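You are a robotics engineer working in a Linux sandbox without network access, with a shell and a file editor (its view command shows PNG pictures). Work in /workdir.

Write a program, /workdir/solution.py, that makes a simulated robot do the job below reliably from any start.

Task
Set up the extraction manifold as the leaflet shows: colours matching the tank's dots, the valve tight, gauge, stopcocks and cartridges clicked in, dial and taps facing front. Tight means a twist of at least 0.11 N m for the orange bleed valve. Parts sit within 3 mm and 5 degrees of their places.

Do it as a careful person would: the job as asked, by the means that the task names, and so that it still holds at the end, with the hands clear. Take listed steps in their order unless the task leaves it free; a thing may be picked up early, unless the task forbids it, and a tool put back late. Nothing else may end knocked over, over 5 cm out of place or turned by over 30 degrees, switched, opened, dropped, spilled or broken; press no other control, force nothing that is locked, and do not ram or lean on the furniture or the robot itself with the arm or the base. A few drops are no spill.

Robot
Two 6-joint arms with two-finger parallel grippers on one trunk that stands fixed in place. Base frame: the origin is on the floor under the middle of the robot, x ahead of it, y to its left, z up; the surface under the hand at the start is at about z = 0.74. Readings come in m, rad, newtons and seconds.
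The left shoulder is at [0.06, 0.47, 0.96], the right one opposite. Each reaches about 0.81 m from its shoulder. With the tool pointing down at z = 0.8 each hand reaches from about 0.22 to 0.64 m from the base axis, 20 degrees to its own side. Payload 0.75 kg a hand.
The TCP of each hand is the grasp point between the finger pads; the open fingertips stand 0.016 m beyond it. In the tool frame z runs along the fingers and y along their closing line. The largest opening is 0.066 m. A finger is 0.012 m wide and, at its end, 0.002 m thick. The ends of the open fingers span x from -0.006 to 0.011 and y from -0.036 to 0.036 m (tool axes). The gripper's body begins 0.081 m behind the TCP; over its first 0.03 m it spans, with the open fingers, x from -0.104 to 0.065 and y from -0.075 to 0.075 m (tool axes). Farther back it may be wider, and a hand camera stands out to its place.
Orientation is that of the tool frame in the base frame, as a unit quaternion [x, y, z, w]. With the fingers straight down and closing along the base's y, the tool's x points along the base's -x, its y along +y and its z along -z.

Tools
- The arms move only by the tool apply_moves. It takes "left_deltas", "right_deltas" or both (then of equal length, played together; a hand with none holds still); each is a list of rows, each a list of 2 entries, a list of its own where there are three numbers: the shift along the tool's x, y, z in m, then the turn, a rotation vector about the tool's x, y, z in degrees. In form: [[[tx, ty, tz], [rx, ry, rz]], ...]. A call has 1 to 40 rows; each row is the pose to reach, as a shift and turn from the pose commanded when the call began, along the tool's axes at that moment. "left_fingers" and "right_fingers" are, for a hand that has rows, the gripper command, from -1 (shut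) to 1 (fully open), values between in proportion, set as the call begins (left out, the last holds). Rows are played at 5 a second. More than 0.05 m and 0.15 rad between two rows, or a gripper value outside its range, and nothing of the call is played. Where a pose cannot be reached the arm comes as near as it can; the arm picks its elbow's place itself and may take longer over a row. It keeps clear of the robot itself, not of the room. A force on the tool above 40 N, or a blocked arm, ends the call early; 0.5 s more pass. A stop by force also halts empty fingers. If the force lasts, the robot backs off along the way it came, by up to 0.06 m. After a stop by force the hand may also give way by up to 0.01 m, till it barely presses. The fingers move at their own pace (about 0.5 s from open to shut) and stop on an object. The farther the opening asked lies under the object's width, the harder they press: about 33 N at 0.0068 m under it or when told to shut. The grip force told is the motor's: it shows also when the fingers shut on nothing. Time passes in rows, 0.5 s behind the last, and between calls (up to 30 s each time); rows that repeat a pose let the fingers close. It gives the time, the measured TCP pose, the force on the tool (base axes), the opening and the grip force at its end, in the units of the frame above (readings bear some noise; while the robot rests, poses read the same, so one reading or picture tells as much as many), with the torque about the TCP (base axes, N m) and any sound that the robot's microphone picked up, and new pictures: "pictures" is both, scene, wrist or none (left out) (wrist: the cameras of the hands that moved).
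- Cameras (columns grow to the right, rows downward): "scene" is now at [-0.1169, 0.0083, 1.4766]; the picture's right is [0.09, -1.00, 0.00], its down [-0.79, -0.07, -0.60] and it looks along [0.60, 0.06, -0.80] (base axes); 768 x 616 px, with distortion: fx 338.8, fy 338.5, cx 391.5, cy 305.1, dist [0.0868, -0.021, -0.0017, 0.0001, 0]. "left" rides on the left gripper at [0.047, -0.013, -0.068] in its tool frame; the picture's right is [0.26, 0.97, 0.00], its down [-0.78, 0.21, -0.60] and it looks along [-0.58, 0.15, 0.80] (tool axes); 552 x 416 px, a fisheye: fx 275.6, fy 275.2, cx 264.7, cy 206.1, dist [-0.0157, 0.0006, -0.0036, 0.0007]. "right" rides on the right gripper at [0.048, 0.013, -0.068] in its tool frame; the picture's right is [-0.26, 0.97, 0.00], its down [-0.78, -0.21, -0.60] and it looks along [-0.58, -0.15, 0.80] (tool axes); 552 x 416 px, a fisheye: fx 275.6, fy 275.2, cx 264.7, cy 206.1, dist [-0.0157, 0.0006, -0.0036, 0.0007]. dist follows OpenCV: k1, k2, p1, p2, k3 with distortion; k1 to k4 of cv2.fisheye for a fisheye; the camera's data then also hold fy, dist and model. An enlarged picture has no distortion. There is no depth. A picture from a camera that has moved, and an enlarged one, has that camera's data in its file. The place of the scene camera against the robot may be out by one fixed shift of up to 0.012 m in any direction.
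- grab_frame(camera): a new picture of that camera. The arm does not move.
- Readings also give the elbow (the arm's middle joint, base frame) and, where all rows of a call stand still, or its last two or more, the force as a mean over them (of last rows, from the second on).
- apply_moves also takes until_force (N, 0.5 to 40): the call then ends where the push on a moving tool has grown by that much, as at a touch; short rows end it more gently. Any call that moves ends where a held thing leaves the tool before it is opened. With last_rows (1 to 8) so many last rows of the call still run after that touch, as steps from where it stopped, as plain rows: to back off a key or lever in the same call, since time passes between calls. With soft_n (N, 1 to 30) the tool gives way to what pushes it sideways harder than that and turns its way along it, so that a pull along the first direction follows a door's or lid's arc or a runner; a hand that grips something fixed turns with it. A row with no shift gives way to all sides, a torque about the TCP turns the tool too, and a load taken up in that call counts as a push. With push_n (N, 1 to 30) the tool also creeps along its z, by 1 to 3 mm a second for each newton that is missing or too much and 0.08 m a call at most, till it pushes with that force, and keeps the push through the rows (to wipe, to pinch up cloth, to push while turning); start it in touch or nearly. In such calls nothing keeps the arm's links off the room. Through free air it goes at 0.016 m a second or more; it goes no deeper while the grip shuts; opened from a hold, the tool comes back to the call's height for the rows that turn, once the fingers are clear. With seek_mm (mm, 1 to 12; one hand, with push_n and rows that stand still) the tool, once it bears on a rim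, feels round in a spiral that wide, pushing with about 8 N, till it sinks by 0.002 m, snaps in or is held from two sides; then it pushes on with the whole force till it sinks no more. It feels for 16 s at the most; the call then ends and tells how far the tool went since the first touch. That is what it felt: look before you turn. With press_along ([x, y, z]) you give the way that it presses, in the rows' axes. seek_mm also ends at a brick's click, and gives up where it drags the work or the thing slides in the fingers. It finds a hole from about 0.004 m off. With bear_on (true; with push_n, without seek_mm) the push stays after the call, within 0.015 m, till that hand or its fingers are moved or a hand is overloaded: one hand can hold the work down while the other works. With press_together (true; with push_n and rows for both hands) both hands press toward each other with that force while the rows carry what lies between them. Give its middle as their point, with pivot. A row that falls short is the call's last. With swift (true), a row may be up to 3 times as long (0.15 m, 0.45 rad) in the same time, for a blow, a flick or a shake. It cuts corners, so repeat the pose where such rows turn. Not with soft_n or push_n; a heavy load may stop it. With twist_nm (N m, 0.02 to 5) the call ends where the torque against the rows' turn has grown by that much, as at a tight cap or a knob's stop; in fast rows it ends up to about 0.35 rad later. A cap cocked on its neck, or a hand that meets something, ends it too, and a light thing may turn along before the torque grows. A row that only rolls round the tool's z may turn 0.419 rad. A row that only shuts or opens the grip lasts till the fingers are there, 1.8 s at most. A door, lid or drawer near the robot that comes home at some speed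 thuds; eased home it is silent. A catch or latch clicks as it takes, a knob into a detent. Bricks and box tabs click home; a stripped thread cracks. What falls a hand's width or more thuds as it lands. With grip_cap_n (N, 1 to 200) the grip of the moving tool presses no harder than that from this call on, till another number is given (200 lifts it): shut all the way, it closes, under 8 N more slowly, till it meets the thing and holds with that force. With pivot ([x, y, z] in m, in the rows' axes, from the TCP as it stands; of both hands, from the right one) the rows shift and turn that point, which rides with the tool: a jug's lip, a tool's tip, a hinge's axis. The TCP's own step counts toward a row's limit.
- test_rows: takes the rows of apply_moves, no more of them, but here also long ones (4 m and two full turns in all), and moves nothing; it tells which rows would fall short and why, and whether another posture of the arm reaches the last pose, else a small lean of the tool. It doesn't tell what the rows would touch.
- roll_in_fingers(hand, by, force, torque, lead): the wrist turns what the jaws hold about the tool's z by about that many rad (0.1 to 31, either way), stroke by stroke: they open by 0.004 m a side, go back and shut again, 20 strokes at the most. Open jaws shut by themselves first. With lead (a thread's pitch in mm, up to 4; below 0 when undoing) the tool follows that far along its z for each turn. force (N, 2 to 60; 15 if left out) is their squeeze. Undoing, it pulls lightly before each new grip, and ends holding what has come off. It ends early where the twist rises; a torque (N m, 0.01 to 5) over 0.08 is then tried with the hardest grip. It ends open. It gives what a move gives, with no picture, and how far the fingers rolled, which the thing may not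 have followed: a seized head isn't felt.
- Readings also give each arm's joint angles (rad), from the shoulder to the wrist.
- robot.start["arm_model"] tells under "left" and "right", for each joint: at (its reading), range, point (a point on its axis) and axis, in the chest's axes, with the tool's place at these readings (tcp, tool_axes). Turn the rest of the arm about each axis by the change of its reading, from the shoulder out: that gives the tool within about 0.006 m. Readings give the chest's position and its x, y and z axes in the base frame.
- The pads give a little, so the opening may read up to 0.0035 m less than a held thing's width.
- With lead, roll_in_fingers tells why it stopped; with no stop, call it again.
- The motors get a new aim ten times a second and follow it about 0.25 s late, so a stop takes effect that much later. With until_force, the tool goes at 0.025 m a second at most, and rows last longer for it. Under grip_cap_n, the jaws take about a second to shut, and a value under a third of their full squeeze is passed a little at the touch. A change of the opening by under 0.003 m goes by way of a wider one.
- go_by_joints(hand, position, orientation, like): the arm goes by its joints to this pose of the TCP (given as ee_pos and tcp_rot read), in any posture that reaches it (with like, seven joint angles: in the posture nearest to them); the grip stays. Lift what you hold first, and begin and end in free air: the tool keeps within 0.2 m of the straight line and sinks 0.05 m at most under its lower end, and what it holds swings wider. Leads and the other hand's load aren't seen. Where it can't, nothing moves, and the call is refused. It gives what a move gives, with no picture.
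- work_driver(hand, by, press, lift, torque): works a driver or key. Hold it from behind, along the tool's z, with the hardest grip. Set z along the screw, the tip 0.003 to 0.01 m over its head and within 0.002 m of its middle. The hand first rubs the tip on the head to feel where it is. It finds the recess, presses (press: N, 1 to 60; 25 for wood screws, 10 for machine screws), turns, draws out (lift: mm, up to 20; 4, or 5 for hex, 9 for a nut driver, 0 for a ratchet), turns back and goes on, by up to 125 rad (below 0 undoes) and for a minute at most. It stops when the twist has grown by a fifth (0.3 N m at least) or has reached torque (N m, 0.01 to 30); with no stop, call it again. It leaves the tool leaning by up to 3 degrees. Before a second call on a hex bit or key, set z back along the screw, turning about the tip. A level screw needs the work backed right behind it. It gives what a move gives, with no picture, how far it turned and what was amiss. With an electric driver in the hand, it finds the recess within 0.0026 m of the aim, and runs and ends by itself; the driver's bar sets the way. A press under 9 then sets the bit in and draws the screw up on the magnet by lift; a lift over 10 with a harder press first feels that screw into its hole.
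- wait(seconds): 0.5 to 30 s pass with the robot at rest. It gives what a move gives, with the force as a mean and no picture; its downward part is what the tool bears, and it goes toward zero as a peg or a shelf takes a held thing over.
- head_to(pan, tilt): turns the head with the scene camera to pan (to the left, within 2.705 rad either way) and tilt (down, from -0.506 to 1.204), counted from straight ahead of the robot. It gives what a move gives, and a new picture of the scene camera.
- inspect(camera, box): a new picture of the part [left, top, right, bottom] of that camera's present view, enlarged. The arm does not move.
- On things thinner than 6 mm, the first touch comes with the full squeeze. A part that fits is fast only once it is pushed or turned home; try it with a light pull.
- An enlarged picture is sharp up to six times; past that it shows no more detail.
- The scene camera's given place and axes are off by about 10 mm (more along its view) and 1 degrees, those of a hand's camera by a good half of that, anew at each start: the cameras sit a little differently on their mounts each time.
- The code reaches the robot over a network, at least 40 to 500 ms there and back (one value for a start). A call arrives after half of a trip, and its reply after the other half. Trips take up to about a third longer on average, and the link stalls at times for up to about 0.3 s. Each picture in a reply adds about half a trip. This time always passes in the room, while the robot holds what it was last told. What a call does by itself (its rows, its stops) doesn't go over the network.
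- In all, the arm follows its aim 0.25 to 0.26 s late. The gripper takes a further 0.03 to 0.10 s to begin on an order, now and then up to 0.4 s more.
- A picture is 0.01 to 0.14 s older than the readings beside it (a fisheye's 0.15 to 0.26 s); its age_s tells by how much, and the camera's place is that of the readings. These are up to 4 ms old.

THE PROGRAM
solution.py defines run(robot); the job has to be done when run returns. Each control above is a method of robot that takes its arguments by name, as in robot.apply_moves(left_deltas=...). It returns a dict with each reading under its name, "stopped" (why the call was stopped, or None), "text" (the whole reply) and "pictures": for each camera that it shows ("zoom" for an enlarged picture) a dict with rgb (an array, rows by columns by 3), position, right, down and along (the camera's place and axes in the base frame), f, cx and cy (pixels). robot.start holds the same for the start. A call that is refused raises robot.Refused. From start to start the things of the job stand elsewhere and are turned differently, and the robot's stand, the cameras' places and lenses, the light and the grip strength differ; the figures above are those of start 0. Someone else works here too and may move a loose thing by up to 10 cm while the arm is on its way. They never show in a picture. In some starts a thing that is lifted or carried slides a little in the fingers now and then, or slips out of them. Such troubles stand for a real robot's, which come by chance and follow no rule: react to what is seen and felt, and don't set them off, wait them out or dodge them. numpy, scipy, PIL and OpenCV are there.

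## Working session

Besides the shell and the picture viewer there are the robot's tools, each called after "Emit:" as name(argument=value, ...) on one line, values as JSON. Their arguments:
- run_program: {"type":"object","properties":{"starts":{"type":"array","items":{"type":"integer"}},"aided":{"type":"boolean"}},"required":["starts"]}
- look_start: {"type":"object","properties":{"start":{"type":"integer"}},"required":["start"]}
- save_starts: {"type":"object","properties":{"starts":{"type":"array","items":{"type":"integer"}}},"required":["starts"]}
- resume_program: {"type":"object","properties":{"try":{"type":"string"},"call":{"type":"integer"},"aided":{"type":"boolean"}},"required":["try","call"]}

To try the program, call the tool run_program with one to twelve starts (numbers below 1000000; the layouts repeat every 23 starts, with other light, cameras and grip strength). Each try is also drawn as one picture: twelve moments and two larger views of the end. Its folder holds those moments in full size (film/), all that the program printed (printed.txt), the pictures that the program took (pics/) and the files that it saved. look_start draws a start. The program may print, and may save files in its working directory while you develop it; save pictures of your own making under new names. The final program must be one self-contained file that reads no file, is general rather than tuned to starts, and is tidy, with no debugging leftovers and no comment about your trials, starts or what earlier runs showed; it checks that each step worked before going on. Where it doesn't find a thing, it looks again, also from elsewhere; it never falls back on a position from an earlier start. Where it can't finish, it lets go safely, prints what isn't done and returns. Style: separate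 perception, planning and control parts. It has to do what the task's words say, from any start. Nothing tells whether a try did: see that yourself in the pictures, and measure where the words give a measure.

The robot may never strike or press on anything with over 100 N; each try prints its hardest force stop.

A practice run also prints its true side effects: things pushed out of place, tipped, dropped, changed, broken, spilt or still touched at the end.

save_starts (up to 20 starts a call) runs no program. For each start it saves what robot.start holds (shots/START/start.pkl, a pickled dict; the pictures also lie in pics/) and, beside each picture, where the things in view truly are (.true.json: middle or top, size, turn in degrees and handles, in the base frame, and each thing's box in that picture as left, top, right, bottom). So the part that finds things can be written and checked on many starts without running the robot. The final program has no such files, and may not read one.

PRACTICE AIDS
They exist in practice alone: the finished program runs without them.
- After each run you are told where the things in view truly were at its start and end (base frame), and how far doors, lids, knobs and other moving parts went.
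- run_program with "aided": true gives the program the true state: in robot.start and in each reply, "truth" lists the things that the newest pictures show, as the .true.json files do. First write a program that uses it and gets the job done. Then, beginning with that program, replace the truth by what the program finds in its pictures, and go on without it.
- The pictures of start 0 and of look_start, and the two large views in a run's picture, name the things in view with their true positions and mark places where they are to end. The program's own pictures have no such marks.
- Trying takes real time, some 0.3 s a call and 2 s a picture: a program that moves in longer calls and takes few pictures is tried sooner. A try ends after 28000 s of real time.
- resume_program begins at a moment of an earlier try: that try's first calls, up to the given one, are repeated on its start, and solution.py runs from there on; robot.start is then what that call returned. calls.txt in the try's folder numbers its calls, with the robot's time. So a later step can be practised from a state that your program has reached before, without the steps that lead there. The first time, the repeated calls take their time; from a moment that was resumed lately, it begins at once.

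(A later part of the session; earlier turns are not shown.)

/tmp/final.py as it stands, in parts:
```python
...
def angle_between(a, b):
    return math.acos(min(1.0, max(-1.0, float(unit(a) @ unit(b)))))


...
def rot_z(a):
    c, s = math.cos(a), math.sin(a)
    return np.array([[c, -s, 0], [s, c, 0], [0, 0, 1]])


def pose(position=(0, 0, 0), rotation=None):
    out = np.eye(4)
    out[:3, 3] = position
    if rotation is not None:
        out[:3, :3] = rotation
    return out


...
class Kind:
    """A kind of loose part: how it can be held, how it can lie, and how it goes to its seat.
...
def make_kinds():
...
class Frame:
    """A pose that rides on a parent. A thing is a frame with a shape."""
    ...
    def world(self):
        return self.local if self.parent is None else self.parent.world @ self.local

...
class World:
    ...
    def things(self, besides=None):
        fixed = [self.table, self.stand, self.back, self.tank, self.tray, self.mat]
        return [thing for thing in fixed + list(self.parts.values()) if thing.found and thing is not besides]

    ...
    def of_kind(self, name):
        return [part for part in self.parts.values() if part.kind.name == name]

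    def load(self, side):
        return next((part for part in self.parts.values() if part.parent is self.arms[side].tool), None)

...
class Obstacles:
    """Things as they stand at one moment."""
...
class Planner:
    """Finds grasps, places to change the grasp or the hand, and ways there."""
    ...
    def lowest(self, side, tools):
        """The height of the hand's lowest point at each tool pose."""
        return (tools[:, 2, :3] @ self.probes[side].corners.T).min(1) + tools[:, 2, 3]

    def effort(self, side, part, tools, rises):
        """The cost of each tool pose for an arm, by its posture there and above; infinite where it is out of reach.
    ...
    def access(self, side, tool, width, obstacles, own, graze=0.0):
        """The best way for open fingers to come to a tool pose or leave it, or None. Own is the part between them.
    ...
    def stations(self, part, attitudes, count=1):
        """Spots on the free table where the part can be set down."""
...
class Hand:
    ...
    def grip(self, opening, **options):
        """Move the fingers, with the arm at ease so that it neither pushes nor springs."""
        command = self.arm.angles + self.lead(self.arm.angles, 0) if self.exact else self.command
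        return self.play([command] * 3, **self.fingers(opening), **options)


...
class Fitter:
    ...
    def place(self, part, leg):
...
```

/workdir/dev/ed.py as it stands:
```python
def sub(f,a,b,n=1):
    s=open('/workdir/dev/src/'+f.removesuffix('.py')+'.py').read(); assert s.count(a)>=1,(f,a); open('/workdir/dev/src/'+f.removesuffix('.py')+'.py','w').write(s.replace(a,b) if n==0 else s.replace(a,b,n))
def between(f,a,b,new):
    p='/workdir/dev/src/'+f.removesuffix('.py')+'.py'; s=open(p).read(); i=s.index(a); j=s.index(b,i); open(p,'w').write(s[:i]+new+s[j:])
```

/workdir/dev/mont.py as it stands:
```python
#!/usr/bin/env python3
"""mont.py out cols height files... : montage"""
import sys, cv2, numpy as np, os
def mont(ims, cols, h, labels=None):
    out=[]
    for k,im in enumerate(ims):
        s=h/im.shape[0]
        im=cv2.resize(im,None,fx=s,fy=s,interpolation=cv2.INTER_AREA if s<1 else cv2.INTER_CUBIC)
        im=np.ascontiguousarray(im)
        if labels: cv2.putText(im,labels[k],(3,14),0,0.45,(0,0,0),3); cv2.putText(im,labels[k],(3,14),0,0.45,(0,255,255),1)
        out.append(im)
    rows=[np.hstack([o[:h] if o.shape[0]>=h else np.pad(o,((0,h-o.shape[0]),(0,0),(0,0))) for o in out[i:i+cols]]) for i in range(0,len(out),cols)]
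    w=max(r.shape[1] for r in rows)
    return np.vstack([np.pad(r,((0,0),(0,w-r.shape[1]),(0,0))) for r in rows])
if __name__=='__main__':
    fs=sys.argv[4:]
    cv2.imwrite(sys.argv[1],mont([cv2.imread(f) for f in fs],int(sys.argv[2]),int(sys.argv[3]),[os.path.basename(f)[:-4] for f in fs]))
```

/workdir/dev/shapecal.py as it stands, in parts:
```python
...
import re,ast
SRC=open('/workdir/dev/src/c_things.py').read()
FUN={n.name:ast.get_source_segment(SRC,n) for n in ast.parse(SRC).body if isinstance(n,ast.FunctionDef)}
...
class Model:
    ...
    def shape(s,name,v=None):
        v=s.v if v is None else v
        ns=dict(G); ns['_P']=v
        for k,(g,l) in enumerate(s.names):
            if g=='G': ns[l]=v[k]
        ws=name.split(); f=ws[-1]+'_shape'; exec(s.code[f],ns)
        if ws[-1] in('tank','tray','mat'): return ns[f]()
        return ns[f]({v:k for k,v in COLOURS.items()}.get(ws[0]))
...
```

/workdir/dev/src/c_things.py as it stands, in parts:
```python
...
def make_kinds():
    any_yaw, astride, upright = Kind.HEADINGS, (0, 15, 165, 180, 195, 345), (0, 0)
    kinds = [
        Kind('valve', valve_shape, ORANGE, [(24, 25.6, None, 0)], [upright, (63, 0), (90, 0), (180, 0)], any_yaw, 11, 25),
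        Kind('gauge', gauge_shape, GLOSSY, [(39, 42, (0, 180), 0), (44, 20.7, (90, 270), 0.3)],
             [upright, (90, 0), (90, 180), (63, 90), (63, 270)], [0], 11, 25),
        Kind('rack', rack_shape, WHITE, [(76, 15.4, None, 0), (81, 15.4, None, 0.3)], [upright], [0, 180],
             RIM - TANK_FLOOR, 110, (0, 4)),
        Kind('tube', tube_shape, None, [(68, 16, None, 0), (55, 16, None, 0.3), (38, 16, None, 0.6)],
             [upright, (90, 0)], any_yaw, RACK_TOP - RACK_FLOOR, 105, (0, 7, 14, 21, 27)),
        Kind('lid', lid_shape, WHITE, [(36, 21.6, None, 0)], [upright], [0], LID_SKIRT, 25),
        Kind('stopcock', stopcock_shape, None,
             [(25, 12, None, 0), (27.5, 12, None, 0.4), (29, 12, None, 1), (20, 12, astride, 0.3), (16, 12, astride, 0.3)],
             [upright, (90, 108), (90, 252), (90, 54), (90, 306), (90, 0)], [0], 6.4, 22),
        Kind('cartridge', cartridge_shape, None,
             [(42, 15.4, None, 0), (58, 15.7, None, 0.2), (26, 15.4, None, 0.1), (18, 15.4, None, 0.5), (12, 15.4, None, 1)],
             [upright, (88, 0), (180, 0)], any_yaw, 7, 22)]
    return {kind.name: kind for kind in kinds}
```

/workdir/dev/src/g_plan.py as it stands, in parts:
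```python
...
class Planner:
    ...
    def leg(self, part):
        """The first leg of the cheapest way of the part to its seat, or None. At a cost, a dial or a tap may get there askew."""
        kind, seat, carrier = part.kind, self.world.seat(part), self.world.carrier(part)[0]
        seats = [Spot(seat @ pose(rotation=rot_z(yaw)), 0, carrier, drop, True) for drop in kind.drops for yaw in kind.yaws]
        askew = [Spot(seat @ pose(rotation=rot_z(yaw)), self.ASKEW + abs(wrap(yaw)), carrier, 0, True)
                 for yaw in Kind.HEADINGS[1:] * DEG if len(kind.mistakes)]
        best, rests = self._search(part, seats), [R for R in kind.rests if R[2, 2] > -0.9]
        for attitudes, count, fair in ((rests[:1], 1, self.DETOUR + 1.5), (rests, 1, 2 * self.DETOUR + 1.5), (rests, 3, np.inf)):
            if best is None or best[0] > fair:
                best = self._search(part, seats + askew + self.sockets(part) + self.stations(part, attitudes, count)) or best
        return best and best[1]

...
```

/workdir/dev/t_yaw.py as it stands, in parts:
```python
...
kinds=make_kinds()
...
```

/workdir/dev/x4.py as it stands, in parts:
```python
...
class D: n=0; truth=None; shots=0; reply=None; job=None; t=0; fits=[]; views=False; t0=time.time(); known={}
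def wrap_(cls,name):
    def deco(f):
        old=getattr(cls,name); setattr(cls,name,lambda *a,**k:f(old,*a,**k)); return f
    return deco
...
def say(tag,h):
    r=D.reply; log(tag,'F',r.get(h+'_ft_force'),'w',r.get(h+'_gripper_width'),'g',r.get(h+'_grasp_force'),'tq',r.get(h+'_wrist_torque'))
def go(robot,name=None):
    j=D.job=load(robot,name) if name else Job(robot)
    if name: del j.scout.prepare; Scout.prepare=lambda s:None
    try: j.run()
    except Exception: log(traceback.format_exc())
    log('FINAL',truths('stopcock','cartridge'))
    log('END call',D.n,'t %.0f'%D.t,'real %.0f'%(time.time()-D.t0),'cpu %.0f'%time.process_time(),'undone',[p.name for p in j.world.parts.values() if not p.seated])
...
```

```bash
cd /workdir; export OPENBLAS_NUM_THREADS=1; sed -i 's/,.worth %.0f.%(g\/u\*(.5+sup)\*F.odds(thing,thing.world)))/,"worth %.0f"%(F.merit(g\/u,sh,place)*(.5+sup)))/' dev/t_valve.py; python3 dev/t_valve.py 044_start49 34 36 2>&1 | tail -20
cat > dev/t_flip.py <<'E'
import sys; sys.path.insert(0,'/workdir/dev')
from fake import *
k=int(sys.argv[1]); name=sys.argv[2]
w=pickle.load(open('/workdir/mosaics/world%d.pkl'%k,'rb')); kinds=make_kinds()
for (kk,c),p in w.parts.items(): p.kind=kinds[kk]; p.shape=p.kind.shape(c)
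pl=Planner(w); p=w.of_kind(name)[0]
for R in p.kind.rests[1:]:
  for xy in ((.36,0),(.33,-.15)):
    p.state=pose(np.r_[xy,TABLE_TOP-(p.shape.hull@R[2]).min()],R); s='tilt %.0f %s:'%(angle_between(R[:,2],EZ)/DEG,xy); t0=time.time()
    for _ in range(6):
        l=pl.leg(p)
        if l is None: s+=' NONE'; break
        T=l.spot.place@l.grasp; s+=' %s%.0f>%.0f'%(l.side[0].upper(),angle_between((p.world@l.grasp)[:3,2],-EZ)/DEG,angle_between(T[:3,2],-EZ)/DEG)+('' if l.spot.final else 'T%.0f'%(angle_between(l.spot.place[:3,2],EZ)/DEG)); p.state=l.spot.place
        if l.spot.final: break
    print(s,'%.0fs'%(time.time()-t0),flush=True)
E
python3 dev/t_flip.py 0 valve
```

```text
34 tilt 180 g0 504 sh 0.93 -> tilt 176 g 509 sh 0.92 sup 0.85 worth 634
34 tilt 0 g0 405 sh 0.66 -> tilt 3 g 407 sh 0.66 sup 0.78 worth 379
34 tilt 63 g0 414 sh 0.67 -> tilt 65 g 414 sh 0.67 sup 0.76 worth 351
34 tilt 63 g0 406 sh 0.66 -> tilt 63 g 397 sh 0.65 sup 0.60 worth 282
34 tilt 63 g0 404 sh 0.65 -> tilt 65 g 404 sh 0.66 sup 0.57 worth 286
34 tilt 63 g0 387 sh 0.64 -> tilt 58 g 394 sh 0.64 sup 0.54 worth 263
34 tilt 63 g0 366 sh 0.62 -> tilt 60 g 390 sh 0.64 sup 0.55 worth 263
34 tilt 90 g0 358 sh 0.61 -> tilt 78 g 399 sh 0.65 sup 0.56 worth 276
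36 tilt 180 g0 521 sh 0.92 -> tilt 175 g 619 sh 0.96 sup 0.64 worth 676
36 tilt 63 g0 570 sh 0.70 -> tilt 61 g 579 sh 0.69 sup 0.44 worth 375
36 tilt 63 g0 586 sh 0.70 -> tilt 64 g 598 sh 0.69 sup 0.44 worth 390
36 tilt 63 g0 594 sh 0.69 -> tilt 69 g 601 sh 0.69 sup 0.52 worth 424
36 tilt 90 g0 557 sh 0.70 -> tilt 92 g 539 sh 0.67 sup 0.47 worth 350
36 tilt 0 g0 520 sh 0.59 -> tilt 0 g 520 sh 0.60 sup 0.48 worth 336
36 tilt 90 g0 525 sh 0.67 -> tilt 81 g 588 sh 0.69 sup 0.48 worth 402
36 tilt 63 g0 495 sh 0.64 -> tilt 58 g 574 sh 0.68 sup 0.44 worth 369
tilt 63 (0.36, 0): L18>75 0s
tilt 63 (0.33, -0.15): L30>75 1s
tilt 90 (0.36, 0): L15>42T63 L12>75 5s
tilt 90 (0.33, -0.15): R15>31T63 L23>40 4s
tilt 180 (0.36, 0): NONE 2s
tilt 180 (0.33, -0.15): NONE 2s
```

```bash
cd /workdir; export OPENBLAS_NUM_THREADS=1; cat > /tmp/dbg.py <<'E'
import sys; sys.path.insert(0,'/workdir/dev')
from fake import *
w=pickle.load(open('/workdir/mosaics/world0.pkl','rb')); kinds=make_kinds()
for (kk,c),p in w.parts.items(): p.kind=kinds[kk]; p.shape=p.kind.shape(c)
pl=Planner(w); p=w.of_kind('valve')[0]; R=p.kind.rests[3]
p.state=pose(np.r_[.36,0,TABLE_TOP-(p.shape.hull@R[2]).min()],R)
g=p.kind.grasps; lean=np.round(np.arctan2(np.hypot(g[:,0,2],g[:,1,2]),-g[:,2,2])/DEG)
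print(sorted(set(lean)))
for L in sorted(set(lean))[-4:]:
    T=p.world@g[lean==L]; print(L,len(T),(pl.lowest('left',T)-TABLE_TOP).max()/MM,np.isfinite(pl.effort('left',p,T,.04)).sum())
E
python3 /tmp/dbg.py; cat /tmp/fa.txt /tmp/fb.txt | tail -n +1 | grep -v "^==" ; grep -c "^==" /tmp/fa.txt /tmp/fb.txt
```

```text
[np.float64(0.0), np.float64(10.0), np.float64(20.0), np.float64(30.0), np.float64(40.0), np.float64(50.0), np.float64(60.0), np.float64(70.0), np.float64(75.0), np.float64(85.0), np.float64(90.0), np.float64(100.0), np.float64(105.0), np.float64(115.0), np.float64(120.0), np.float64(130.0), np.float64(135.0)]
115.0 24 -15.962157488793926 0
120.0 24 -41.30798494467158 0
130.0 24 0.6914149553455262 10
135.0 24 -0.26751442127226355 0
   red stopcock err [ 7. -1.  0.] tilt 1/0 dyaw 179 0.91 [  0.   0. 273. 273.]
   rack err [48.  9. -3.] tilt 8/7 dyaw -1 0.99 [23929.     0.     0.     0. 23940.]
   rack err [53. -6. -5.] tilt 1/0 dyaw -1 0.89 [18452.     0. 18452.]
   lid err [53. -9. -2.] tilt 1/0 dyaw -0 0.98 [31302.     0.     0. 31302.]
/tmp/fa.txt:6
/tmp/fb.txt:6
```

```bash
cd /workdir; export OPENBLAS_NUM_THREADS=1; PYTHONPATH=dev python3 - <<'E'
from ed import *
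sub('c_things','''Kind('valve', valve_shape, ORANGE, [(24, 25.6, None, 0)], [upright, (63, 0), (90, 0), (180, 0)], any_yaw, 11, 25),''','''Kind('valve', valve_shape, ORANGE, [(24, 25.6, None, 0), (21, 25.6, None, 2)],
             [upright, (63, 0), (90, 0), (180, 0)], any_yaw, 11, 25),''')
E
python3 dev/t_flip.py 0 valve;  python3 dev/t_flip.py 0 cartridge
```

```text
tilt 63 (0.36, 0): L18>75 0s
tilt 63 (0.33, -0.15): L30>75 1s
tilt 90 (0.36, 0): L15>42T63 L12>75 7s
tilt 90 (0.33, -0.15): R15>31T63 L23>40 5s
tilt 180 (0.36, 0): NONE 3s
tilt 180 (0.33, -0.15): NONE 4s
tilt 88 (0.36, 0): L17>17T88 R20>75 12s
tilt 88 (0.33, -0.15): R15>90 34s
tilt 180 (0.36, 0): NONE 5s
tilt 180 (0.33, -0.15): R45>47T88 R20>75 9s
```

```bash
cd /workdir; export OPENBLAS_NUM_THREADS=1; cat >> /tmp/dbg.py <<'E'
ob=Obstacles(w.things(p))
for side in SIDES:
  for L in (130,135):
    T=p.world@g[lean==L]; e=pl.effort(side,p,T,.04); own=Obstacles([p])
    print(side,L,[(round(x,1),(lambda a:a and round(a.cost,1))(pl.access(side,t,.0256,ob,own,pl.GRAZE))) for t,x in zip(T,e) if np.isfinite(x)])
    sp=pl.stations(p,[p.kind.rests[2]],1); n=0; m=0
    for s in sp:
        T=s.place@g[lean==L]; e=pl.effort(side,p,T,.04); n+=np.isfinite(e).sum(); own=Obstacles([Frame(s.place,shape=p.shape)])
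        m+=sum(pl.access(side,t,.0256,ob,own) is not None for t in T[np.isfinite(e)])
    print('  put',n,m)
E
python3 /tmp/dbg.py | sed 's/np.float64//g'
```

```text
[(0.0), (10.0), (20.0), (30.0), (40.0), (50.0), (60.0), (70.0), (75.0), (85.0), (90.0), (100.0), (105.0), (115.0), (120.0), (130.0), (135.0)]
115.0 48 -12.962157488793924 0
120.0 48 -38.30798494467158 0
130.0 48 3.691414955345529 20
135.0 48 2.732485578727739 11
left 130 [((1.1), (3.1)), ((1.2), (1.6)), ((1.6), 0.9), ((2.8), 0.9), ((2.3), 0.9), ((1.5), None), ((1.2), None), ((1.1), None), ((1.5), None), ((1.3), (1.6)), ((1.1), 0.5), ((1.2), 0.2), ((1.6), 0.0), ((2.8), 0.0), ((2.3), 0.1), ((1.5), None), ((1.2), None), ((1.1), None), ((1.4), None), ((1.2), 0.2)]
  put 110 12
left 135 [((1.9), None), ((0.9), None), ((0.8), None), ((0.9), None), ((1.2), None), ((2.6), None), ((2.0), None), ((1.0), None), ((0.8), None), ((0.8), None), ((1.1), None)]
  put 105 42
right 130 [((1.1), (3.1)), ((1.3), (1.6)), ((1.5), None), ((1.1), None), ((1.2), None), ((1.5), None), ((2.3), 0.9), ((2.8), 0.9), ((1.6), 0.9), ((1.2), (1.6)), ((1.1), 0.5), ((1.2), 0.2), ((1.4), None), ((1.1), None), ((1.2), None), ((1.5), None), ((2.3), 0.0), ((2.8), 0.0), ((1.6), 0.0), ((1.2), 0.2)]
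  put 110 12
right 135 [((1.1), None), ((0.8), None), ((0.8), None), ((1.0), None), ((2.0), None), ((2.6), None), ((1.2), None), ((0.9), None), ((0.8), None), ((0.9), None), ((1.9), None)]
  put 105 43
```

```bash
cd /workdir; export OPENBLAS_NUM_THREADS=1; PYTHONPATH=dev python3 - <<'E'
from ed import *
sub('c_things','''[upright, (63, 0), (90, 0), (180, 0)], any_yaw''','''[upright, (63, 0), (90, 0), (180, 180)], any_yaw''')
sub('c_things','''[upright, (88, 0), (180, 0)], any_yaw''','''[upright, (88, 0), (180, 180)], any_yaw''')
E
sed -i 's/for R in p.kind.rests\[1:\]:/for R in p.kind.rests[-1:]:/; s/for xy in ((.36,0),(.33,-.15)):/for xy in ((.36,0),(.33,-.15),(.3,.12),(.45,.2)):/' dev/t_flip.py
python3 dev/t_flip.py 0 valve;  python3 dev/t_flip.py 0 cartridge;  cat /tmp/fa.txt /tmp/fb.txt | tail -n +1 | grep -v "^==" ; grep -c "^==" /tmp/fa.txt /tmp/fb.txt
```

```text
tilt 180 (0.36, 0): R50>40T90 L21>75 5s
tilt 180 (0.33, -0.15): NONE 6s
tilt 180 (0.3, 0.12): NONE 5s
tilt 180 (0.45, 0.2): NONE 5s
tilt 180 (0.36, 0): L50>42T88 R20>75 19s
tilt 180 (0.33, -0.15): R50>42T88 R15>90 10s
tilt 180 (0.3, 0.12): NONE 18s
tilt 180 (0.45, 0.2): L65>31T88 R28>60 11s
   red stopcock err [ 7. -1.  0.] tilt 1/0 dyaw 179 0.91 [  0.   0. 273. 273.]
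   rack err [48.  9. -3.] tilt 8/7 dyaw -1 0.99 [23929.     0.     0.     0. 23940.]
   rack err [53. -6. -5.] tilt 1/0 dyaw -1 0.89 [18452.     0. 18452.]
   lid err [53. -9. -2.] tilt 1/0 dyaw -0 0.98 [31302.     0.     0. 31302.]
/tmp/fa.txt:8
/tmp/fb.txt:8
```

```bash
cd /workdir; export OPENBLAS_NUM_THREADS=1; PYTHONPATH=dev python3 - <<'E'
from ed import *
sub('c_things','''(90, 0), (180, 180)], any_yaw''','''(90, 0), (180, 0)], any_yaw''')
sub('c_things','''(88, 0), (180, 180)], any_yaw''','''(88, 0), (180, 0)], any_yaw''')
sub('g_plan','''        for attitudes, count, fair in ((rests[:1], 1''','''        if part.world[2, 2] < -0.9:
            rests[1:] = [R @ rot_z(spin) for R in rests[1:] for spin in Kind.HEADINGS[::4] * DEG]
        for attitudes, count, fair in ((rests[:1], 1''')
E
/usr/bin/time -v python3 dev/t_flip.py 0 valve 2>&1 | grep -E "tilt|Maximum res";  /usr/bin/time -v python3 dev/t_flip.py 0 cartridge 2>&1 | grep -E "tilt|Maximum res";  cat /tmp/fa.txt /tmp/fb.txt | tail -n +1 | grep -v "^==" ; grep -c "^==" /tmp/fa.txt /tmp/fb.txt
```

```text
   red stopcock err [ 7. -1.  0.] tilt 1/0 dyaw 179 0.91 [  0.   0. 273. 273.]
   rack err [48.  9. -3.] tilt 8/7 dyaw -1 0.99 [23929.     0.     0.     0. 23940.]
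   rack err [53. -6. -5.] tilt 1/0 dyaw -1 0.89 [18452.     0. 18452.]
   lid err [53. -9. -2.] tilt 1/0 dyaw -0 0.98 [31302.     0.     0. 31302.]
/tmp/fa.txt:8
/tmp/fb.txt:8
```

```bash
cd /workdir; export OPENBLAS_NUM_THREADS=1; echo "import resource; print('MB',resource.getrusage(0).ru_maxrss//1024)" >> dev/t_flip.py; python3 dev/t_flip.py 0 valve 2>&1 | tail;  python3 dev/t_flip.py 0 cartridge 2>&1 | tail;  cat /tmp/fa.txt /tmp/fb.txt | cut -c1-140
```

```text
tilt 180 (0.36, 0): R50>40T90 L21>75 10s
tilt 180 (0.33, -0.15): R50>42T90 L21>75 9s
tilt 180 (0.3, 0.12): R50>40T90 L21>75 9s
tilt 180 (0.45, 0.2): NONE 16s
MB 296
tilt 180 (0.36, 0): L50>42T88 R20>75 33s
tilt 180 (0.33, -0.15): R45>47T88 R2>90 22s
tilt 180 (0.3, 0.12): L45>47T88 R2>90 30s
tilt 180 (0.45, 0.2): L65>27T88 R20>75 28s
MB 207
== 47 91s pics 18 bias [11. -5. -1.] tank 0.97 tray 0.73 mat 0.63 min sup 0.76 gauge [470. 463. 470.]
== 49 83s pics 23 bias [27.  9. -1.] tank 0.98 tray 0.64 mat 0.92 min sup 0.77 gauge [751. 782.   0.   0. 782.]
== 50 71s pics 24 bias [ 18. -27.  -1.] tank 0.91 tray 0.78 mat 0.82 min sup 0.69 gauge [982.   0. 982.]
   red stopcock err [ 7. -1.  0.] tilt 1/0 dyaw 179 0.91 [  0.   0. 273. 273.]
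== 53 76s pics 19 bias [ 26. -14.  -1.] tank 0.98 tray 0.79 mat 0.90 min sup 0.64 gauge [620.   0.   0.   0. 620.]
== 56 80s pics 23 bias [-25. -24.  -0.] tank 0.96 tray 0.79 mat 0.80 min sup 0.81 gauge [  0.   0.   0. 744. 744.]
== 79 112s pics 24 bias [ -7. -14.  -1.] tank 0.98 tray 0.77 mat 0.77 min sup 0.76 gauge [526. 507. 526.]
== 0 110s pics 22 bias [34. -7. -0.] tank 0.89 tray 0.80 mat 0.81 min sup 0.81 gauge [551.   0.  54.   0. 551.]
== 24 119s pics 19 bias [  0. -14.  -1.] tank 0.92 tray 0.61 mat 0.80 min sup 0.74 gauge [610. 594.   0. 610.]
== 2 101s pics 21 bias [-5. -7. -0.] tank 0.98 tray 0.84 mat 0.82 min sup 0.69 gauge [777. 777.]
   gauge err [-6.  0.  1.] tilt 61/63 dyaw -91 0.95 [777. 777.]
== 3 96s pics 20 bias [28. 10. -1.] tank 0.98 tray 0.77 mat 0.79 min sup 0.86 gauge [600.   0.   0.   0. 600.]
== 4 66s pics 20 bias [36.  3. -1.] tank 0.88 tray 0.78 mat 0.82 min sup 0.71 gauge [902.   0. 902.]
   rack err [48.  9. -3.] tilt 8/7 dyaw -1 0.99 [23929.     0.     0.     0. 23940.]
== 5 63s pics 16 bias [ 48. -12.  -1.] tank 0.89 tray 0.64 mat 0.57 min sup 0.74 gauge [  0.   0. 480. 480.]
   rack err [53. -6. -5.] tilt 1/0 dyaw -1 0.89 [18452.     0. 18452.]
   lid err [53. -9. -2.] tilt 1/0 dyaw -0 0.98 [31302.     0.     0. 31302.]
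== 29 76s pics 20 bias [ 20. -13.  -1.] tank 0.96 tray 0.79 mat 0.83 min sup 0.78 gauge [547.   0.   0.   0. 547.]
== 7 64s pics 22 bias [17.  4. -1.] tank 0.99 tray 0.81 mat 0.93 min sup 0.63 gauge [  0. 600.   0. 600.]
== 31 92s pics 24 bias [28. 10. -1.] tank 0.90 tray 0.69 mat 0.95 min sup 0.68 gauge [604. 604.   0.   0. 604.]
== 32 131s pics 23 bias [ 21. -19.  -1.] tank 0.99 tray 0.75 mat 0.91 min sup 0.72 gauge [400.   0.   0. 400.]
== 33 116s pics 21 bias [ 31. -21.  -1.] tank 0.99 tray 0.76 mat 0.77 min sup 0.76 gauge [673. 660. 673.]
== 34 115s pics 19 bias [  3. -10.  -1.] tank 0.94 tray 0.69 mat 0.76 min sup 0.67 gauge [  0. 401. 401.]
```

```bash
cd /workdir; cat dev/old/exp044.py; cat dev/lm; cat dev/lg; grep -h -A14 "PLAN.*red cartridge" runs/043_start54/log.txt | cut -c1-190 | head -60
```

```text
import sys; sys.path.insert(0,'/workdir/dev')
from x4 import *
ASK={'gauge':40,'red stopcock':-25,'yellow stopcock':70,'green stopcock':10,'blue stopcock':-50}
@wrap_(Planner,'leg')
def _(old,s,part):
    if D.part is not part or part.name not in ASK: return old(s,part)
    y=part.kind.yaws; part.kind.yaws=np.array([ASK[part.name]*DEG])
    try: return old(s,part)
    finally: part.kind.yaws=y
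@wrap_(Fitter,'look_in_hand')
def _(old,s,part,cameras,slips,carrier=None,mouth=None):
    if carrier and part.kind.name=='cartridge' and not getattr(part,'light',0):
        part.light=1; s.hands[cameras[0]].grip(0,grip_cap_n=5); say('  light',cameras[0])
    old(s,part,cameras,slips,carrier,mouth)
def run(robot):
    Job.ORDER=('valve','gauge','lid','stopcock','cartridge'); D.most=6; D.limit=2100
    D.views=True; go(robot)
#!/bin/bash
# mishaps with context: lm RUN [before]
/workdir/dev/lg $1 | grep -v "SURVEY\| pin .* False\|fingers left\|fingers right" | sed 's/ real [0-9]*//; s/ gap 7.0//; s/call //; s/ | .* < .*//; s/ alt .*//' | grep -B${2:-3} --no-group-separator "^==\|MISHAP\|TRUTH\|TURNED\|FAIL\|tighten\|Error" | cut -c1-${3:-150}
#!/bin/bash
# compact log: lg RUN [from-line]
for d in /workdir/runs/$1*; do echo "== $d"; tail -n +${2:-1} $d/log.txt | sed -e 's/\[ */[/g; s/  */ /g; s/apply_moves//; s/the commanded pose is now the measured one//; s/the [a-z]* tool went since the first touch/went/; s/stopped in row [0-9]* ([a-z]* hand): it sank and bears again, or is held from two sides/sank/' | grep -v '^ File\|^ *[~^]*$' | cut -c1-200; done
PLAN call 889 red cartridge right final h 42 lean 50 pick 50@-255 put 50@48 gap 7.0  0.1s
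  v174 ok 1/1 r cartridge 94/138 tray 100/14 f91 s3.9 [-0.9  0.6  0.4  0.3  0.4  0. ] err [-0.7 -6.6 -1.4] tilt 0/1
  v175 ok 1/1 r cartridge 78/94 f98 s1.0 [ 0.3  1.5 -0.2  1.  -0.6 -0. ] err [-1.1 -5.7 -1.6] tilt 1/1
  v176 ok 1/1 r+s cartridge 75/122,20/10 stopcock 64/28,95/20 f89 s1.8 [-0.1 -0.4 -0.1 -0.4  0.2  0. ] err [-2.1 -5.2  1.1] tilt 2/1
  v178 ok 1/1 r+s cartridge 78/127,42/12 stopcock 74/27,86/14 f92 s1.6 [-0.1  0.  -0.   0.1  0.2 -0. ] err [-1.6 -4.2  1. ] tilt 1/0
  hover call 921 [-0.2  0.  10.8 -0.   0.3 -0.1] inhand [-0.2  1.7  0.5  0.7 -0.1  0.1] w 14.2 calls 21
   call 927 wait ['heard: snap']
  click calls 6 off [ 0.1  0.4 -0.2]
  v180 ok 1/1 r+s cartridge 95/131,88/41 stopcock 94/17,94/18 f100 s1.5 [ 0.2 -0.2 -0.5 -0.1  0.2  0. ] err [-1.3 -3.7  0.5] tilt 0/0
SEATED call 932 t 1378 real 1913 red cartridge misfit 0.1 -0.7 0.2 0.0 [0.532, 0.043, 0.923] -148.0 0
PLAN call 932 yellow cartridge right final h 42 lean 40 pick 40@-240 put 41@45 gap 7.0  0.1s
  v182 ok 1/1 r cartridge 98/150 tray 100/7 f95 s2.9 [-0.2  0.5  0.4  0.1  0.  -0. ] err [-0.6 -6.2 -1.4] tilt 0/0
  v183 ok 1/1 r cartridge 92/97 f98 s0.8 [-0.   1.4 -0.4  1.3 -0.1 -0. ] err [-0.3 -5.6 -1.5] tilt 1/2
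  v184 ok 1/1 r+s cartridge 82/99,40/5 stopcock 80/30,81/36 f91 s1.6 [-0.2 -0.2 -0.1 -0.2  0.3  0. ] err [-1.4 -4.8  1.6] tilt 1/1
  v186 ok 1/1 r+s cartridge 82/107,100/4 stopcock 83/29,86/29 f90 s1.0 [-0.1 -0.1  0.  -0.   0.2 -0. ] err [-1.6 -5.   1.3] tilt 1/1
```

```bash
cd /workdir; cp -r dev/src dev/src_046; cat > solution.py <<'E'
import sys; sys.path.insert(0,'/workdir/dev')
from x4 import *
LIGHT=int(os.getcwd().split('start')[-1])%2==0
@wrap_(Fitter,'look_in_hand')
def _(old,s,part,cameras,slips,carrier=None,mouth=None):
    if LIGHT and carrier and part.kind.name=='cartridge' and not getattr(part,'light',0):
        part.light=1; s.hands[cameras[0]].grip(0,grip_cap_n=5); say('  light',cameras[0])
    old(s,part,cameras,slips,carrier,mouth)
def run(robot):
    D.views=True; go(robot)
E
```

```text
(no output)
```

Emit:
run_program(starts=[70,72,73,75,76,78,102,103], aided=true)

```text
start 70: the program ran to its end; ended at 1416 s after 1075 calls; force stops 0; side effects: none; picture: runs/046_start70/film.png
truly, at the start (base frame, m): white tube rack middle [0.417, 0.304, 0.794], turned 88.0 degrees; cream manifold lid middle [0.644, 0.28, 0.769], turned -91.0 degrees; red collection tube middle [0.583, -0.447, 0.787], turned -90.0 degrees; yellow collection tube middle [0.583, -0.339, 0.787], turned -90.0 degrees; green collection tube middle [0.583, -0.501, 0.787], turned -90.0 degrees; blue collection tube middle [0.583, -0.393, 0.787], turned -90.0 degrees; red stopcock middle [0.398, -0.408, 0.765], turned -76.0 degrees; red extraction cartridge middle [0.523, -0.501, 0.786], turned -90.0 degrees; yellow stopcock middle [0.394, -0.497, 0.765], turned 140.0 degrees; yellow extraction cartridge middle [0.523, -0.447, 0.786], turned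 -90.0 degrees; green stopcock middle [0.404, -0.339, 0.766], turned -90.0 degrees; green extraction cartridge middle [0.523, -0.393, 0.786], turned -90.0 degrees; blue stopcock middle [0.394, -0.453, 0.765], turned 33.0 degrees; blue extraction cartridge middle [0.523, -0.339, 0.786], turned -90.0 degrees; vacuum gauge middle [0.464, -0.474, 0.78], turned -90.0 degrees; orange bleed valve middle [0.464, -0.366, 0.765], turned -90.0 degrees
truly, at the end (base frame, m): white tube rack middle [0.531, -0.088, 0.798], turned 91.0 degrees; cream manifold lid middle [0.531, -0.088, 0.868], turned -88.0 degrees; red collection tube middle [0.529, -0.006, 0.795], turned -29.0 degrees; yellow collection tube middle [0.531, -0.047, 0.795], turned -73.0 degrees; green collection tube middle [0.532, -0.129, 0.795], turned -59.0 degrees; blue collection tube middle [0.534, -0.17, 0.795], turned 1.0 degrees; red stopcock middle [0.525, -0.007, 0.879], turned -88.0 degrees; red extraction cartridge middle [0.529, -0.006, 0.923], turned -148.0 degrees; yellow stopcock middle [0.526, -0.048, 0.879], turned -88.0 degrees; yellow extraction cartridge middle [0.53, -0.047, 0.923], turned 32.0 degrees; green stopcock middle [0.529, -0.129, 0.879], turned -88.0 degrees; green extraction cartridge middle [0.533, -0.129, 0.923], turned -58.0 degrees; blue stopcock middle [0.53, -0.17, 0.879], turned -89.0 degrees; blue extraction cartridge middle [0.534, -0.17, 0.923], turned -45.0 degrees; vacuum gauge middle [0.535, -0.246, 0.811], turned -88.0 degrees; orange bleed valve middle [0.526, 0.069, 0.796], turned -74.0 degrees
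The manifold is set up.

start 72: the program ran to its end; ended at 1743 s after 1258 calls; force stops 0; side effects: none; picture: runs/046_start72/film.png
truly, at the start (base frame, m): white tube rack middle [0.323, 0.237, 0.794], turned 58.0 degrees; cream manifold lid middle [0.528, 0.265, 0.772], turned -89.0 degrees; red collection tube middle [0.533, -0.447, 0.787], turned -90.0 degrees; yellow collection tube middle [0.533, -0.339, 0.787], turned -90.0 degrees; green collection tube middle [0.533, -0.501, 0.787], turned -90.0 degrees; blue collection tube middle [0.533, -0.393, 0.787], turned -90.0 degrees; red stopcock middle [0.339, -0.386, 0.765], turned -67.0 degrees; red extraction cartridge middle [0.473, -0.501, 0.786], turned -90.0 degrees; yellow stopcock middle [0.354, -0.501, 0.766], turned -90.0 degrees; yellow extraction cartridge middle [0.473, -0.447, 0.786], turned -90.0 degrees; green stopcock middle [0.354, -0.339, 0.766], turned -90.0 degrees; green extraction cartridge middle [0.473, -0.393, 0.786], turned -90.0 degrees; blue stopcock middle [0.354, -0.447, 0.766], turned -90.0 degrees; blue extraction cartridge middle [0.473, -0.339, 0.786], turned -90.0 degrees; vacuum gauge middle [0.414, -0.474, 0.78], turned -90.0 degrees; orange bleed valve middle [0.398, -0.379, 0.765], turned -127.0 degrees
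truly, at the end (base frame, m): white tube rack middle [0.486, -0.088, 0.798], turned 90.0 degrees; cream manifold lid middle [0.485, -0.09, 0.868], turned -90.0 degrees; red collection tube middle [0.486, -0.005, 0.795], turned -33.0 degrees; blue collection tube middle [0.487, -0.17, 0.795], turned -14.0 degrees; red stopcock middle [0.254, -0.008, 0.746], turned 10.0 degrees; red extraction cartridge middle [0.281, -0.044, 0.749], turned -145.0 degrees; yellow stopcock middle [0.481, -0.049, 0.879], turned -90.0 degrees; yellow extraction cartridge middle [0.485, -0.049, 0.923], turned -31.0 degrees; green stopcock middle [0.481, -0.131, 0.879], turned -90.0 degrees; green extraction cartridge middle [0.485, -0.131, 0.923], turned -34.0 degrees; blue stopcock middle [0.481, -0.172, 0.879], turned -90.0 degrees; blue extraction cartridge middle [0.485, -0.172, 0.923], turned -45.0 degrees; vacuum gauge middle [0.485, -0.247, 0.811], turned -90.0 degrees; orange bleed valve middle [0.483, 0.069, 0.796], turned -110.0 degrees; tube board middle [0.44, -0.42, 0.759], turned -90.0 degrees; lid board middle [0.44, 0.25, 0.745], turned -90.0 degrees
rack: stopped in row 8 (right hand): the held thing left the tool; the commanded pose is now the measured one
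red stopcock: it did not click
red cartridge: it did not click
red cartridge: it is not seen in the fingers, or its seat is not
red cartridge: it is not seen in the fingers, or its seat is not
red cartridge: it is not seen in the fingers, or its seat is not
red cartridge: it is not seen in the fingers, or its seat is not
red cartridge: it did not click
red stopcock: it is not seen where it was

start 73: the program ran to its end; ended at 1728 s after 1078 calls; force stops 0; side effects: none; picture: runs/046_start73/film.png
truly, at the start (base frame, m): white tube rack middle [0.377, 0.473, 0.793], turned 101.0 degrees; cream manifold lid middle [0.599, 0.368, 0.772], turned 45.0 degrees; red collection tube middle [0.589, -0.356, 0.787], turned -85.0 degrees; yellow collection tube middle [0.58, -0.248, 0.787], turned -85.0 degrees; green collection tube middle [0.594, -0.409, 0.787], turned -85.0 degrees; blue collection tube middle [0.585, -0.302, 0.787], turned -85.0 degrees; red stopcock middle [0.405, -0.297, 0.765], turned -121.0 degrees; red extraction cartridge middle [0.534, -0.414, 0.786], turned -85.0 degrees; yellow stopcock middle [0.425, -0.415, 0.765], turned -12.0 degrees; yellow extraction cartridge middle [0.529, -0.36, 0.786], turned -85.0 degrees; green stopcock middle [0.402, -0.263, 0.766], turned -85.0 degrees; green extraction cartridge middle [0.525, -0.307, 0.786], turned -85.0 degrees; blue stopcock middle [0.411, -0.37, 0.766], turned -85.0 degrees; blue extraction cartridge middle [0.542, -0.256, 0.759], turned -25.0 degrees; vacuum gauge middle [0.484, -0.372, 0.78], turned 97.0 degrees; orange bleed valve middle [0.464, -0.285, 0.765], turned -85.0 degrees
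truly, at the end (base frame, m): white tube rack middle [0.536, 0.011, 0.798], turned -90.0 degrees; cream manifold lid middle [0.534, 0.011, 0.868], turned -89.0 degrees; red collection tube middle [0.536, 0.094, 0.795], turned 36.0 degrees; yellow collection tube middle [0.536, 0.052, 0.795], turned 21.0 degrees; green collection tube middle [0.536, -0.03, 0.795], turned -40.0 degrees; blue collection tube middle [0.537, -0.071, 0.795], turned -99.0 degrees; red stopcock middle [0.529, 0.093, 0.879], turned -88.0 degrees; red extraction cartridge middle [0.533, 0.093, 0.923], turned -141.0 degrees; yellow stopcock middle [0.53, 0.052, 0.879], turned -88.0 degrees; yellow extraction cartridge middle [0.534, 0.052, 0.923], turned -143.0 degrees; green stopcock middle [0.531, -0.03, 0.879], turned -90.0 degrees; green extraction cartridge middle [0.535, -0.03, 0.923], turned -25.0 degrees; blue stopcock middle [0.531, -0.071, 0.879], turned -89.0 degrees; blue extraction cartridge middle [0.535, -0.071, 0.923], turned 68.0 degrees; vacuum gauge middle [0.535, -0.147, 0.811], turned -90.0 degrees; orange bleed valve middle [0.532, 0.169, 0.796], turned -66.0 degrees
yellow cartridge: it is not seen where it was
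The manifold is set up.

start 75: the program ran to its end; ended at 1636 s after 986 calls; force stops 0; side effects: none; picture: runs/046_start75/film.png
truly, at the start (base frame, m): white tube rack middle [0.3, 0.316, 0.793], turned 97.0 degrees; cream manifold lid middle [0.54, 0.455, 0.772], turned 68.0 degrees; red collection tube middle [0.532, -0.299, 0.787], turned -91.0 degrees; yellow collection tube middle [0.535, -0.191, 0.787], turned -91.0 degrees; green collection tube middle [0.531, -0.353, 0.787], turned -91.0 degrees; blue collection tube middle [0.534, -0.245, 0.787], turned -91.0 degrees; red stopcock middle [0.355, -0.24, 0.766], turned -91.0 degrees; red extraction cartridge middle [0.471, -0.351, 0.786], turned -91.0 degrees; yellow stopcock middle [0.352, -0.348, 0.766], turned -91.0 degrees; yellow extraction cartridge middle [0.473, -0.297, 0.786], turned -91.0 degrees; green stopcock middle [0.356, -0.186, 0.766], turned -91.0 degrees; green extraction cartridge middle [0.474, -0.243, 0.786], turned -91.0 degrees; blue stopcock middle [0.352, -0.314, 0.765], turned -20.0 degrees; blue extraction cartridge middle [0.475, -0.189, 0.786], turned -91.0 degrees; vacuum gauge middle [0.413, -0.323, 0.78], turned -91.0 degrees; orange bleed valve middle [0.416, -0.215, 0.765], turned -91.0 degrees
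truly, at the end (base frame, m): white tube rack middle [0.487, 0.061, 0.798], turned -90.0 degrees; cream manifold lid middle [0.485, 0.061, 0.868], turned -90.0 degrees; red collection tube middle [0.486, 0.143, 0.795], turned -76.0 degrees; yellow collection tube middle [0.487, 0.102, 0.795], turned -31.0 degrees; green collection tube middle [0.487, 0.02, 0.795], turned -46.0 degrees; blue collection tube middle [0.487, -0.021, 0.795], turned -2.0 degrees; red stopcock middle [0.48, 0.143, 0.879], turned -90.0 degrees; red extraction cartridge middle [0.484, 0.143, 0.923], turned -167.0 degrees; yellow stopcock middle [0.48, 0.102, 0.879], turned -90.0 degrees; yellow extraction cartridge middle [0.484, 0.102, 0.923], turned -152.0 degrees; green stopcock middle [0.481, 0.02, 0.879], turned -90.0 degrees; green extraction cartridge middle [0.485, 0.02, 0.923], turned -34.0 degrees; blue stopcock middle [0.481, -0.021, 0.879], turned -90.0 degrees; blue extraction cartridge middle [0.485, -0.021, 0.923], turned -76.0 degrees; vacuum gauge middle [0.485, -0.097, 0.811], turned -90.0 degrees; orange bleed valve middle [0.482, 0.219, 0.796], turned -105.0 degrees
The manifold is set up.

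start 76: the program ran to its end; ended at 1576 s after 1106 calls; force stops 0; side effects: none; picture: runs/046_start76/film.png
truly, at the start (base frame, m): white tube rack middle [0.409, 0.402, 0.794], turned 21.0 degrees; cream manifold lid middle [0.332, 0.139, 0.762], turned 85.0 degrees; red collection tube middle [0.533, -0.297, 0.787], turned -90.0 degrees; yellow collection tube middle [0.533, -0.189, 0.787], turned -90.0 degrees; green collection tube middle [0.533, -0.351, 0.787], turned -90.0 degrees; blue collection tube middle [0.533, -0.243, 0.787], turned -90.0 degrees; red stopcock middle [0.354, -0.243, 0.766], turned -90.0 degrees; red extraction cartridge middle [0.473, -0.351, 0.786], turned -90.0 degrees; yellow stopcock middle [0.354, -0.351, 0.766], turned -90.0 degrees; yellow extraction cartridge middle [0.473, -0.297, 0.786], turned -90.0 degrees; green stopcock middle [0.351, -0.2, 0.765], turned 118.0 degrees; green extraction cartridge middle [0.473, -0.243, 0.786], turned -90.0 degrees; blue stopcock middle [0.354, -0.297, 0.766], turned -90.0 degrees; blue extraction cartridge middle [0.46, -0.21, 0.786], turned 160.0 degrees; vacuum gauge middle [0.414, -0.324, 0.78], turned -90.0 degrees; orange bleed valve middle [0.403, -0.247, 0.763], turned -6.0 degrees
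truly, at the end (base frame, m): white tube rack middle [0.484, 0.06, 0.798], turned -89.0 degrees; cream manifold lid middle [0.484, 0.062, 0.868], turned -89.0 degrees; red collection tube middle [0.483, 0.142, 0.795], turned -89.0 degrees; yellow collection tube middle [0.484, 0.1, 0.795], turned -44.0 degrees; green collection tube middle [0.485, 0.018, 0.795], turned -46.0 degrees; blue collection tube middle [0.486, -0.022, 0.795], turned 1.0 degrees; red stopcock middle [0.478, 0.144, 0.879], turned -88.0 degrees; red extraction cartridge middle [0.482, 0.144, 0.923], turned -167.0 degrees; yellow stopcock middle [0.479, 0.103, 0.879], turned -88.0 degrees; yellow extraction cartridge middle [0.483, 0.103, 0.923], turned -180.0 degrees; green stopcock middle [0.48, 0.021, 0.879], turned -89.0 degrees; green extraction cartridge middle [0.484, 0.021, 0.923], turned -165.0 degrees; blue stopcock middle [0.481, -0.02, 0.879], turned -88.0 degrees; blue extraction cartridge middle [0.485, -0.02, 0.923], turned -169.0 degrees; vacuum gauge middle [0.485, -0.097, 0.811], turned -90.0 degrees; orange bleed valve middle [0.48, 0.219, 0.796], turned -34.0 degrees
The manifold is set up.

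start 78: the program ran to its end; ended at 1698 s after 1201 calls; force stops 0; side effects: none; picture: runs/046_start78/film.png
truly, at the start (base frame, m): white tube rack middle [0.355, 0.367, 0.792], turned 68.0 degrees; cream manifold lid middle [0.582, 0.443, 0.772], turned 6.0 degrees; red collection tube middle [0.583, -0.347, 0.787], turned -90.0 degrees; yellow collection tube middle [0.583, -0.239, 0.787], turned -90.0 degrees; green collection tube middle [0.583, -0.401, 0.787], turned -90.0 degrees; blue collection tube middle [0.583, -0.293, 0.787], turned -90.0 degrees; red stopcock middle [0.404, -0.293, 0.766], turned -90.0 degrees; red extraction cartridge middle [0.523, -0.401, 0.786], turned -90.0 degrees; yellow stopcock middle [0.404, -0.401, 0.766], turned -90.0 degrees; yellow extraction cartridge middle [0.538, -0.362, 0.786], turned -73.0 degrees; green stopcock middle [0.378, -0.25, 0.755], turned -79.0 degrees; green extraction cartridge middle [0.523, -0.293, 0.786], turned -90.0 degrees; blue stopcock middle [0.393, -0.34, 0.765], turned 139.0 degrees; blue extraction cartridge middle [0.523, -0.239, 0.786], turned -90.0 degrees; vacuum gauge middle [0.464, -0.374, 0.78], turned -90.0 degrees; orange bleed valve middle [0.464, -0.266, 0.765], turned -90.0 degrees
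truly, at the end (base frame, m): white tube rack middle [0.536, 0.009, 0.798], turned -91.0 degrees; cream manifold lid middle [0.536, 0.009, 0.868], turned -90.0 degrees; red collection tube middle [0.538, 0.09, 0.795], turned 45.0 degrees; yellow collection tube middle [0.537, 0.049, 0.795], turned 15.0 degrees; green collection tube middle [0.535, -0.033, 0.795], turned -91.0 degrees; blue collection tube middle [0.535, -0.073, 0.795], turned -31.0 degrees; red stopcock middle [0.531, 0.091, 0.879], turned -90.0 degrees; red extraction cartridge middle [0.535, 0.091, 0.923], turned -119.0 degrees; yellow stopcock middle [0.531, 0.05, 0.879], turned -89.0 degrees; yellow extraction cartridge middle [0.535, 0.05, 0.923], turned -118.0 degrees; green stopcock middle [0.532, -0.032, 0.879], turned -90.0 degrees; green extraction cartridge middle [0.536, -0.032, 0.923], turned -150.0 degrees; blue stopcock middle [0.532, -0.073, 0.879], turned -89.0 degrees; blue extraction cartridge middle [0.536, -0.073, 0.923], turned -104.0 degrees; vacuum gauge middle [0.535, -0.148, 0.811], turned -89.0 degrees; orange bleed valve middle [0.534, 0.168, 0.796], turned -44.0 degrees
lid: it is not seen where it was
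blue stopcock: it has turned in the fingers
The manifold is set up.

start 102: the program ran to its end; ended at 1913 s after 1212 calls; force stops 0; side effects: none; picture: runs/046_start102/film.png
truly, at the start (base frame, m): white tube rack middle [0.526, 0.393, 0.794], turned 175.0 degrees; cream manifold lid middle [0.633, 0.242, 0.771], turned 176.0 degrees; red collection tube middle [0.583, -0.397, 0.787], turned -90.0 degrees; yellow collection tube middle [0.583, -0.289, 0.787], turned -90.0 degrees; green collection tube middle [0.583, -0.451, 0.787], turned -90.0 degrees; blue collection tube middle [0.583, -0.343, 0.787], turned -90.0 degrees; red stopcock middle [0.384, -0.328, 0.765], turned -70.0 degrees; red extraction cartridge middle [0.523, -0.451, 0.786], turned -90.0 degrees; yellow stopcock middle [0.404, -0.451, 0.766], turned -90.0 degrees; yellow extraction cartridge middle [0.523, -0.397, 0.786], turned -90.0 degrees; green stopcock middle [0.404, -0.289, 0.766], turned -90.0 degrees; green extraction cartridge middle [0.523, -0.343, 0.786], turned -90.0 degrees; blue stopcock middle [0.404, -0.397, 0.766], turned -90.0 degrees; blue extraction cartridge middle [0.523, -0.289, 0.786], turned -90.0 degrees; vacuum gauge middle [0.464, -0.424, 0.78], turned -90.0 degrees; orange bleed valve middle [0.464, -0.316, 0.765], turned -90.0 degrees
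truly, at the end (base frame, m): white tube rack middle [0.536, -0.039, 0.798], turned 91.0 degrees; cream manifold lid middle [0.535, -0.038, 0.868], turned -90.0 degrees; red collection tube middle [0.536, 0.043, 0.795], turned -134.0 degrees; yellow collection tube middle [0.535, 0.002, 0.795], turned -148.0 degrees; green collection tube middle [0.537, -0.08, 0.795], turned -104.0 degrees; blue collection tube middle [0.538, -0.12, 0.795], turned -116.0 degrees; red stopcock middle [0.531, 0.044, 0.879], turned -91.0 degrees; red extraction cartridge middle [0.535, 0.044, 0.923], turned -136.0 degrees; yellow stopcock middle [0.531, 0.003, 0.879], turned -90.0 degrees; yellow extraction cartridge middle [0.535, 0.003, 0.923], turned -147.0 degrees; green stopcock middle [0.531, -0.079, 0.879], turned -89.0 degrees; green extraction cartridge middle [0.535, -0.079, 0.923], turned -89.0 degrees; blue stopcock middle [0.532, -0.12, 0.879], turned -90.0 degrees; blue extraction cartridge middle [0.536, -0.12, 0.923], turned -58.0 degrees; vacuum gauge middle [0.535, -0.197, 0.811], turned -90.0 degrees; orange bleed valve middle [0.533, 0.119, 0.796], turned -31.0 degrees
valve: it did not get tight
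rack: stopped in row 8 (right hand): the held thing left the tool; the commanded pose is now the measured one
The manifold is set up.

start 103: the program ran to its end; ended at 1540 s after 1056 calls; force stops 1, the hardest at 40 N; side effects: none; picture: runs/046_start103/film.png
truly, at the start (base frame, m): white tube rack middle [0.422, 0.288, 0.794], turned -116.0 degrees; cream manifold lid middle [0.682, 0.266, 0.77], turned -68.0 degrees; red collection tube middle [0.646, -0.449, 0.787], turned -90.0 degrees; yellow collection tube middle [0.645, -0.341, 0.787], turned -90.0 degrees; green collection tube middle [0.646, -0.503, 0.787], turned -90.0 degrees; blue collection tube middle [0.646, -0.395, 0.787], turned -90.0 degrees; red stopcock middle [0.467, -0.396, 0.766], turned -90.0 degrees; red extraction cartridge middle [0.586, -0.504, 0.786], turned -90.0 degrees; yellow stopcock middle [0.467, -0.504, 0.766], turned -90.0 degrees; yellow extraction cartridge middle [0.586, -0.45, 0.786], turned -90.0 degrees; green stopcock middle [0.466, -0.342, 0.766], turned -90.0 degrees; green extraction cartridge middle [0.586, -0.396, 0.786], turned -90.0 degrees; blue stopcock middle [0.467, -0.45, 0.766], turned -90.0 degrees; blue extraction cartridge middle [0.585, -0.342, 0.786], turned -90.0 degrees; vacuum gauge middle [0.527, -0.477, 0.78], turned -90.0 degrees; orange bleed valve middle [0.546, -0.378, 0.765], turned 95.0 degrees
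truly, at the end (base frame, m): white tube rack middle [0.571, -0.087, 0.798], turned -84.0 degrees; cream manifold lid middle [0.57, -0.085, 0.868], turned -85.0 degrees; red collection tube middle [0.562, -0.006, 0.795], turned -85.0 degrees; yellow collection tube middle [0.566, -0.047, 0.795], turned -115.0 degrees; green collection tube middle [0.575, -0.128, 0.795], turned -76.0 degrees; blue collection tube middle [0.579, -0.17, 0.795], turned -129.0 degrees; red stopcock middle [0.559, -0.004, 0.879], turned -86.0 degrees; red extraction cartridge middle [0.563, -0.004, 0.923], turned -116.0 degrees; yellow stopcock middle [0.563, -0.045, 0.879], turned -85.0 degrees; yellow extraction cartridge middle [0.567, -0.045, 0.923], turned -129.0 degrees; green stopcock middle [0.57, -0.127, 0.879], turned -84.0 degrees; green extraction cartridge middle [0.574, -0.126, 0.923], turned -83.0 degrees; blue stopcock middle [0.574, -0.168, 0.879], turned -83.0 degrees; blue extraction cartridge middle [0.578, -0.167, 0.923], turned -67.0 degrees; vacuum gauge middle [0.585, -0.244, 0.811], turned -85.0 degrees; orange bleed valve middle [0.555, 0.071, 0.796], turned 131.0 degrees
The manifold is set up.
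```

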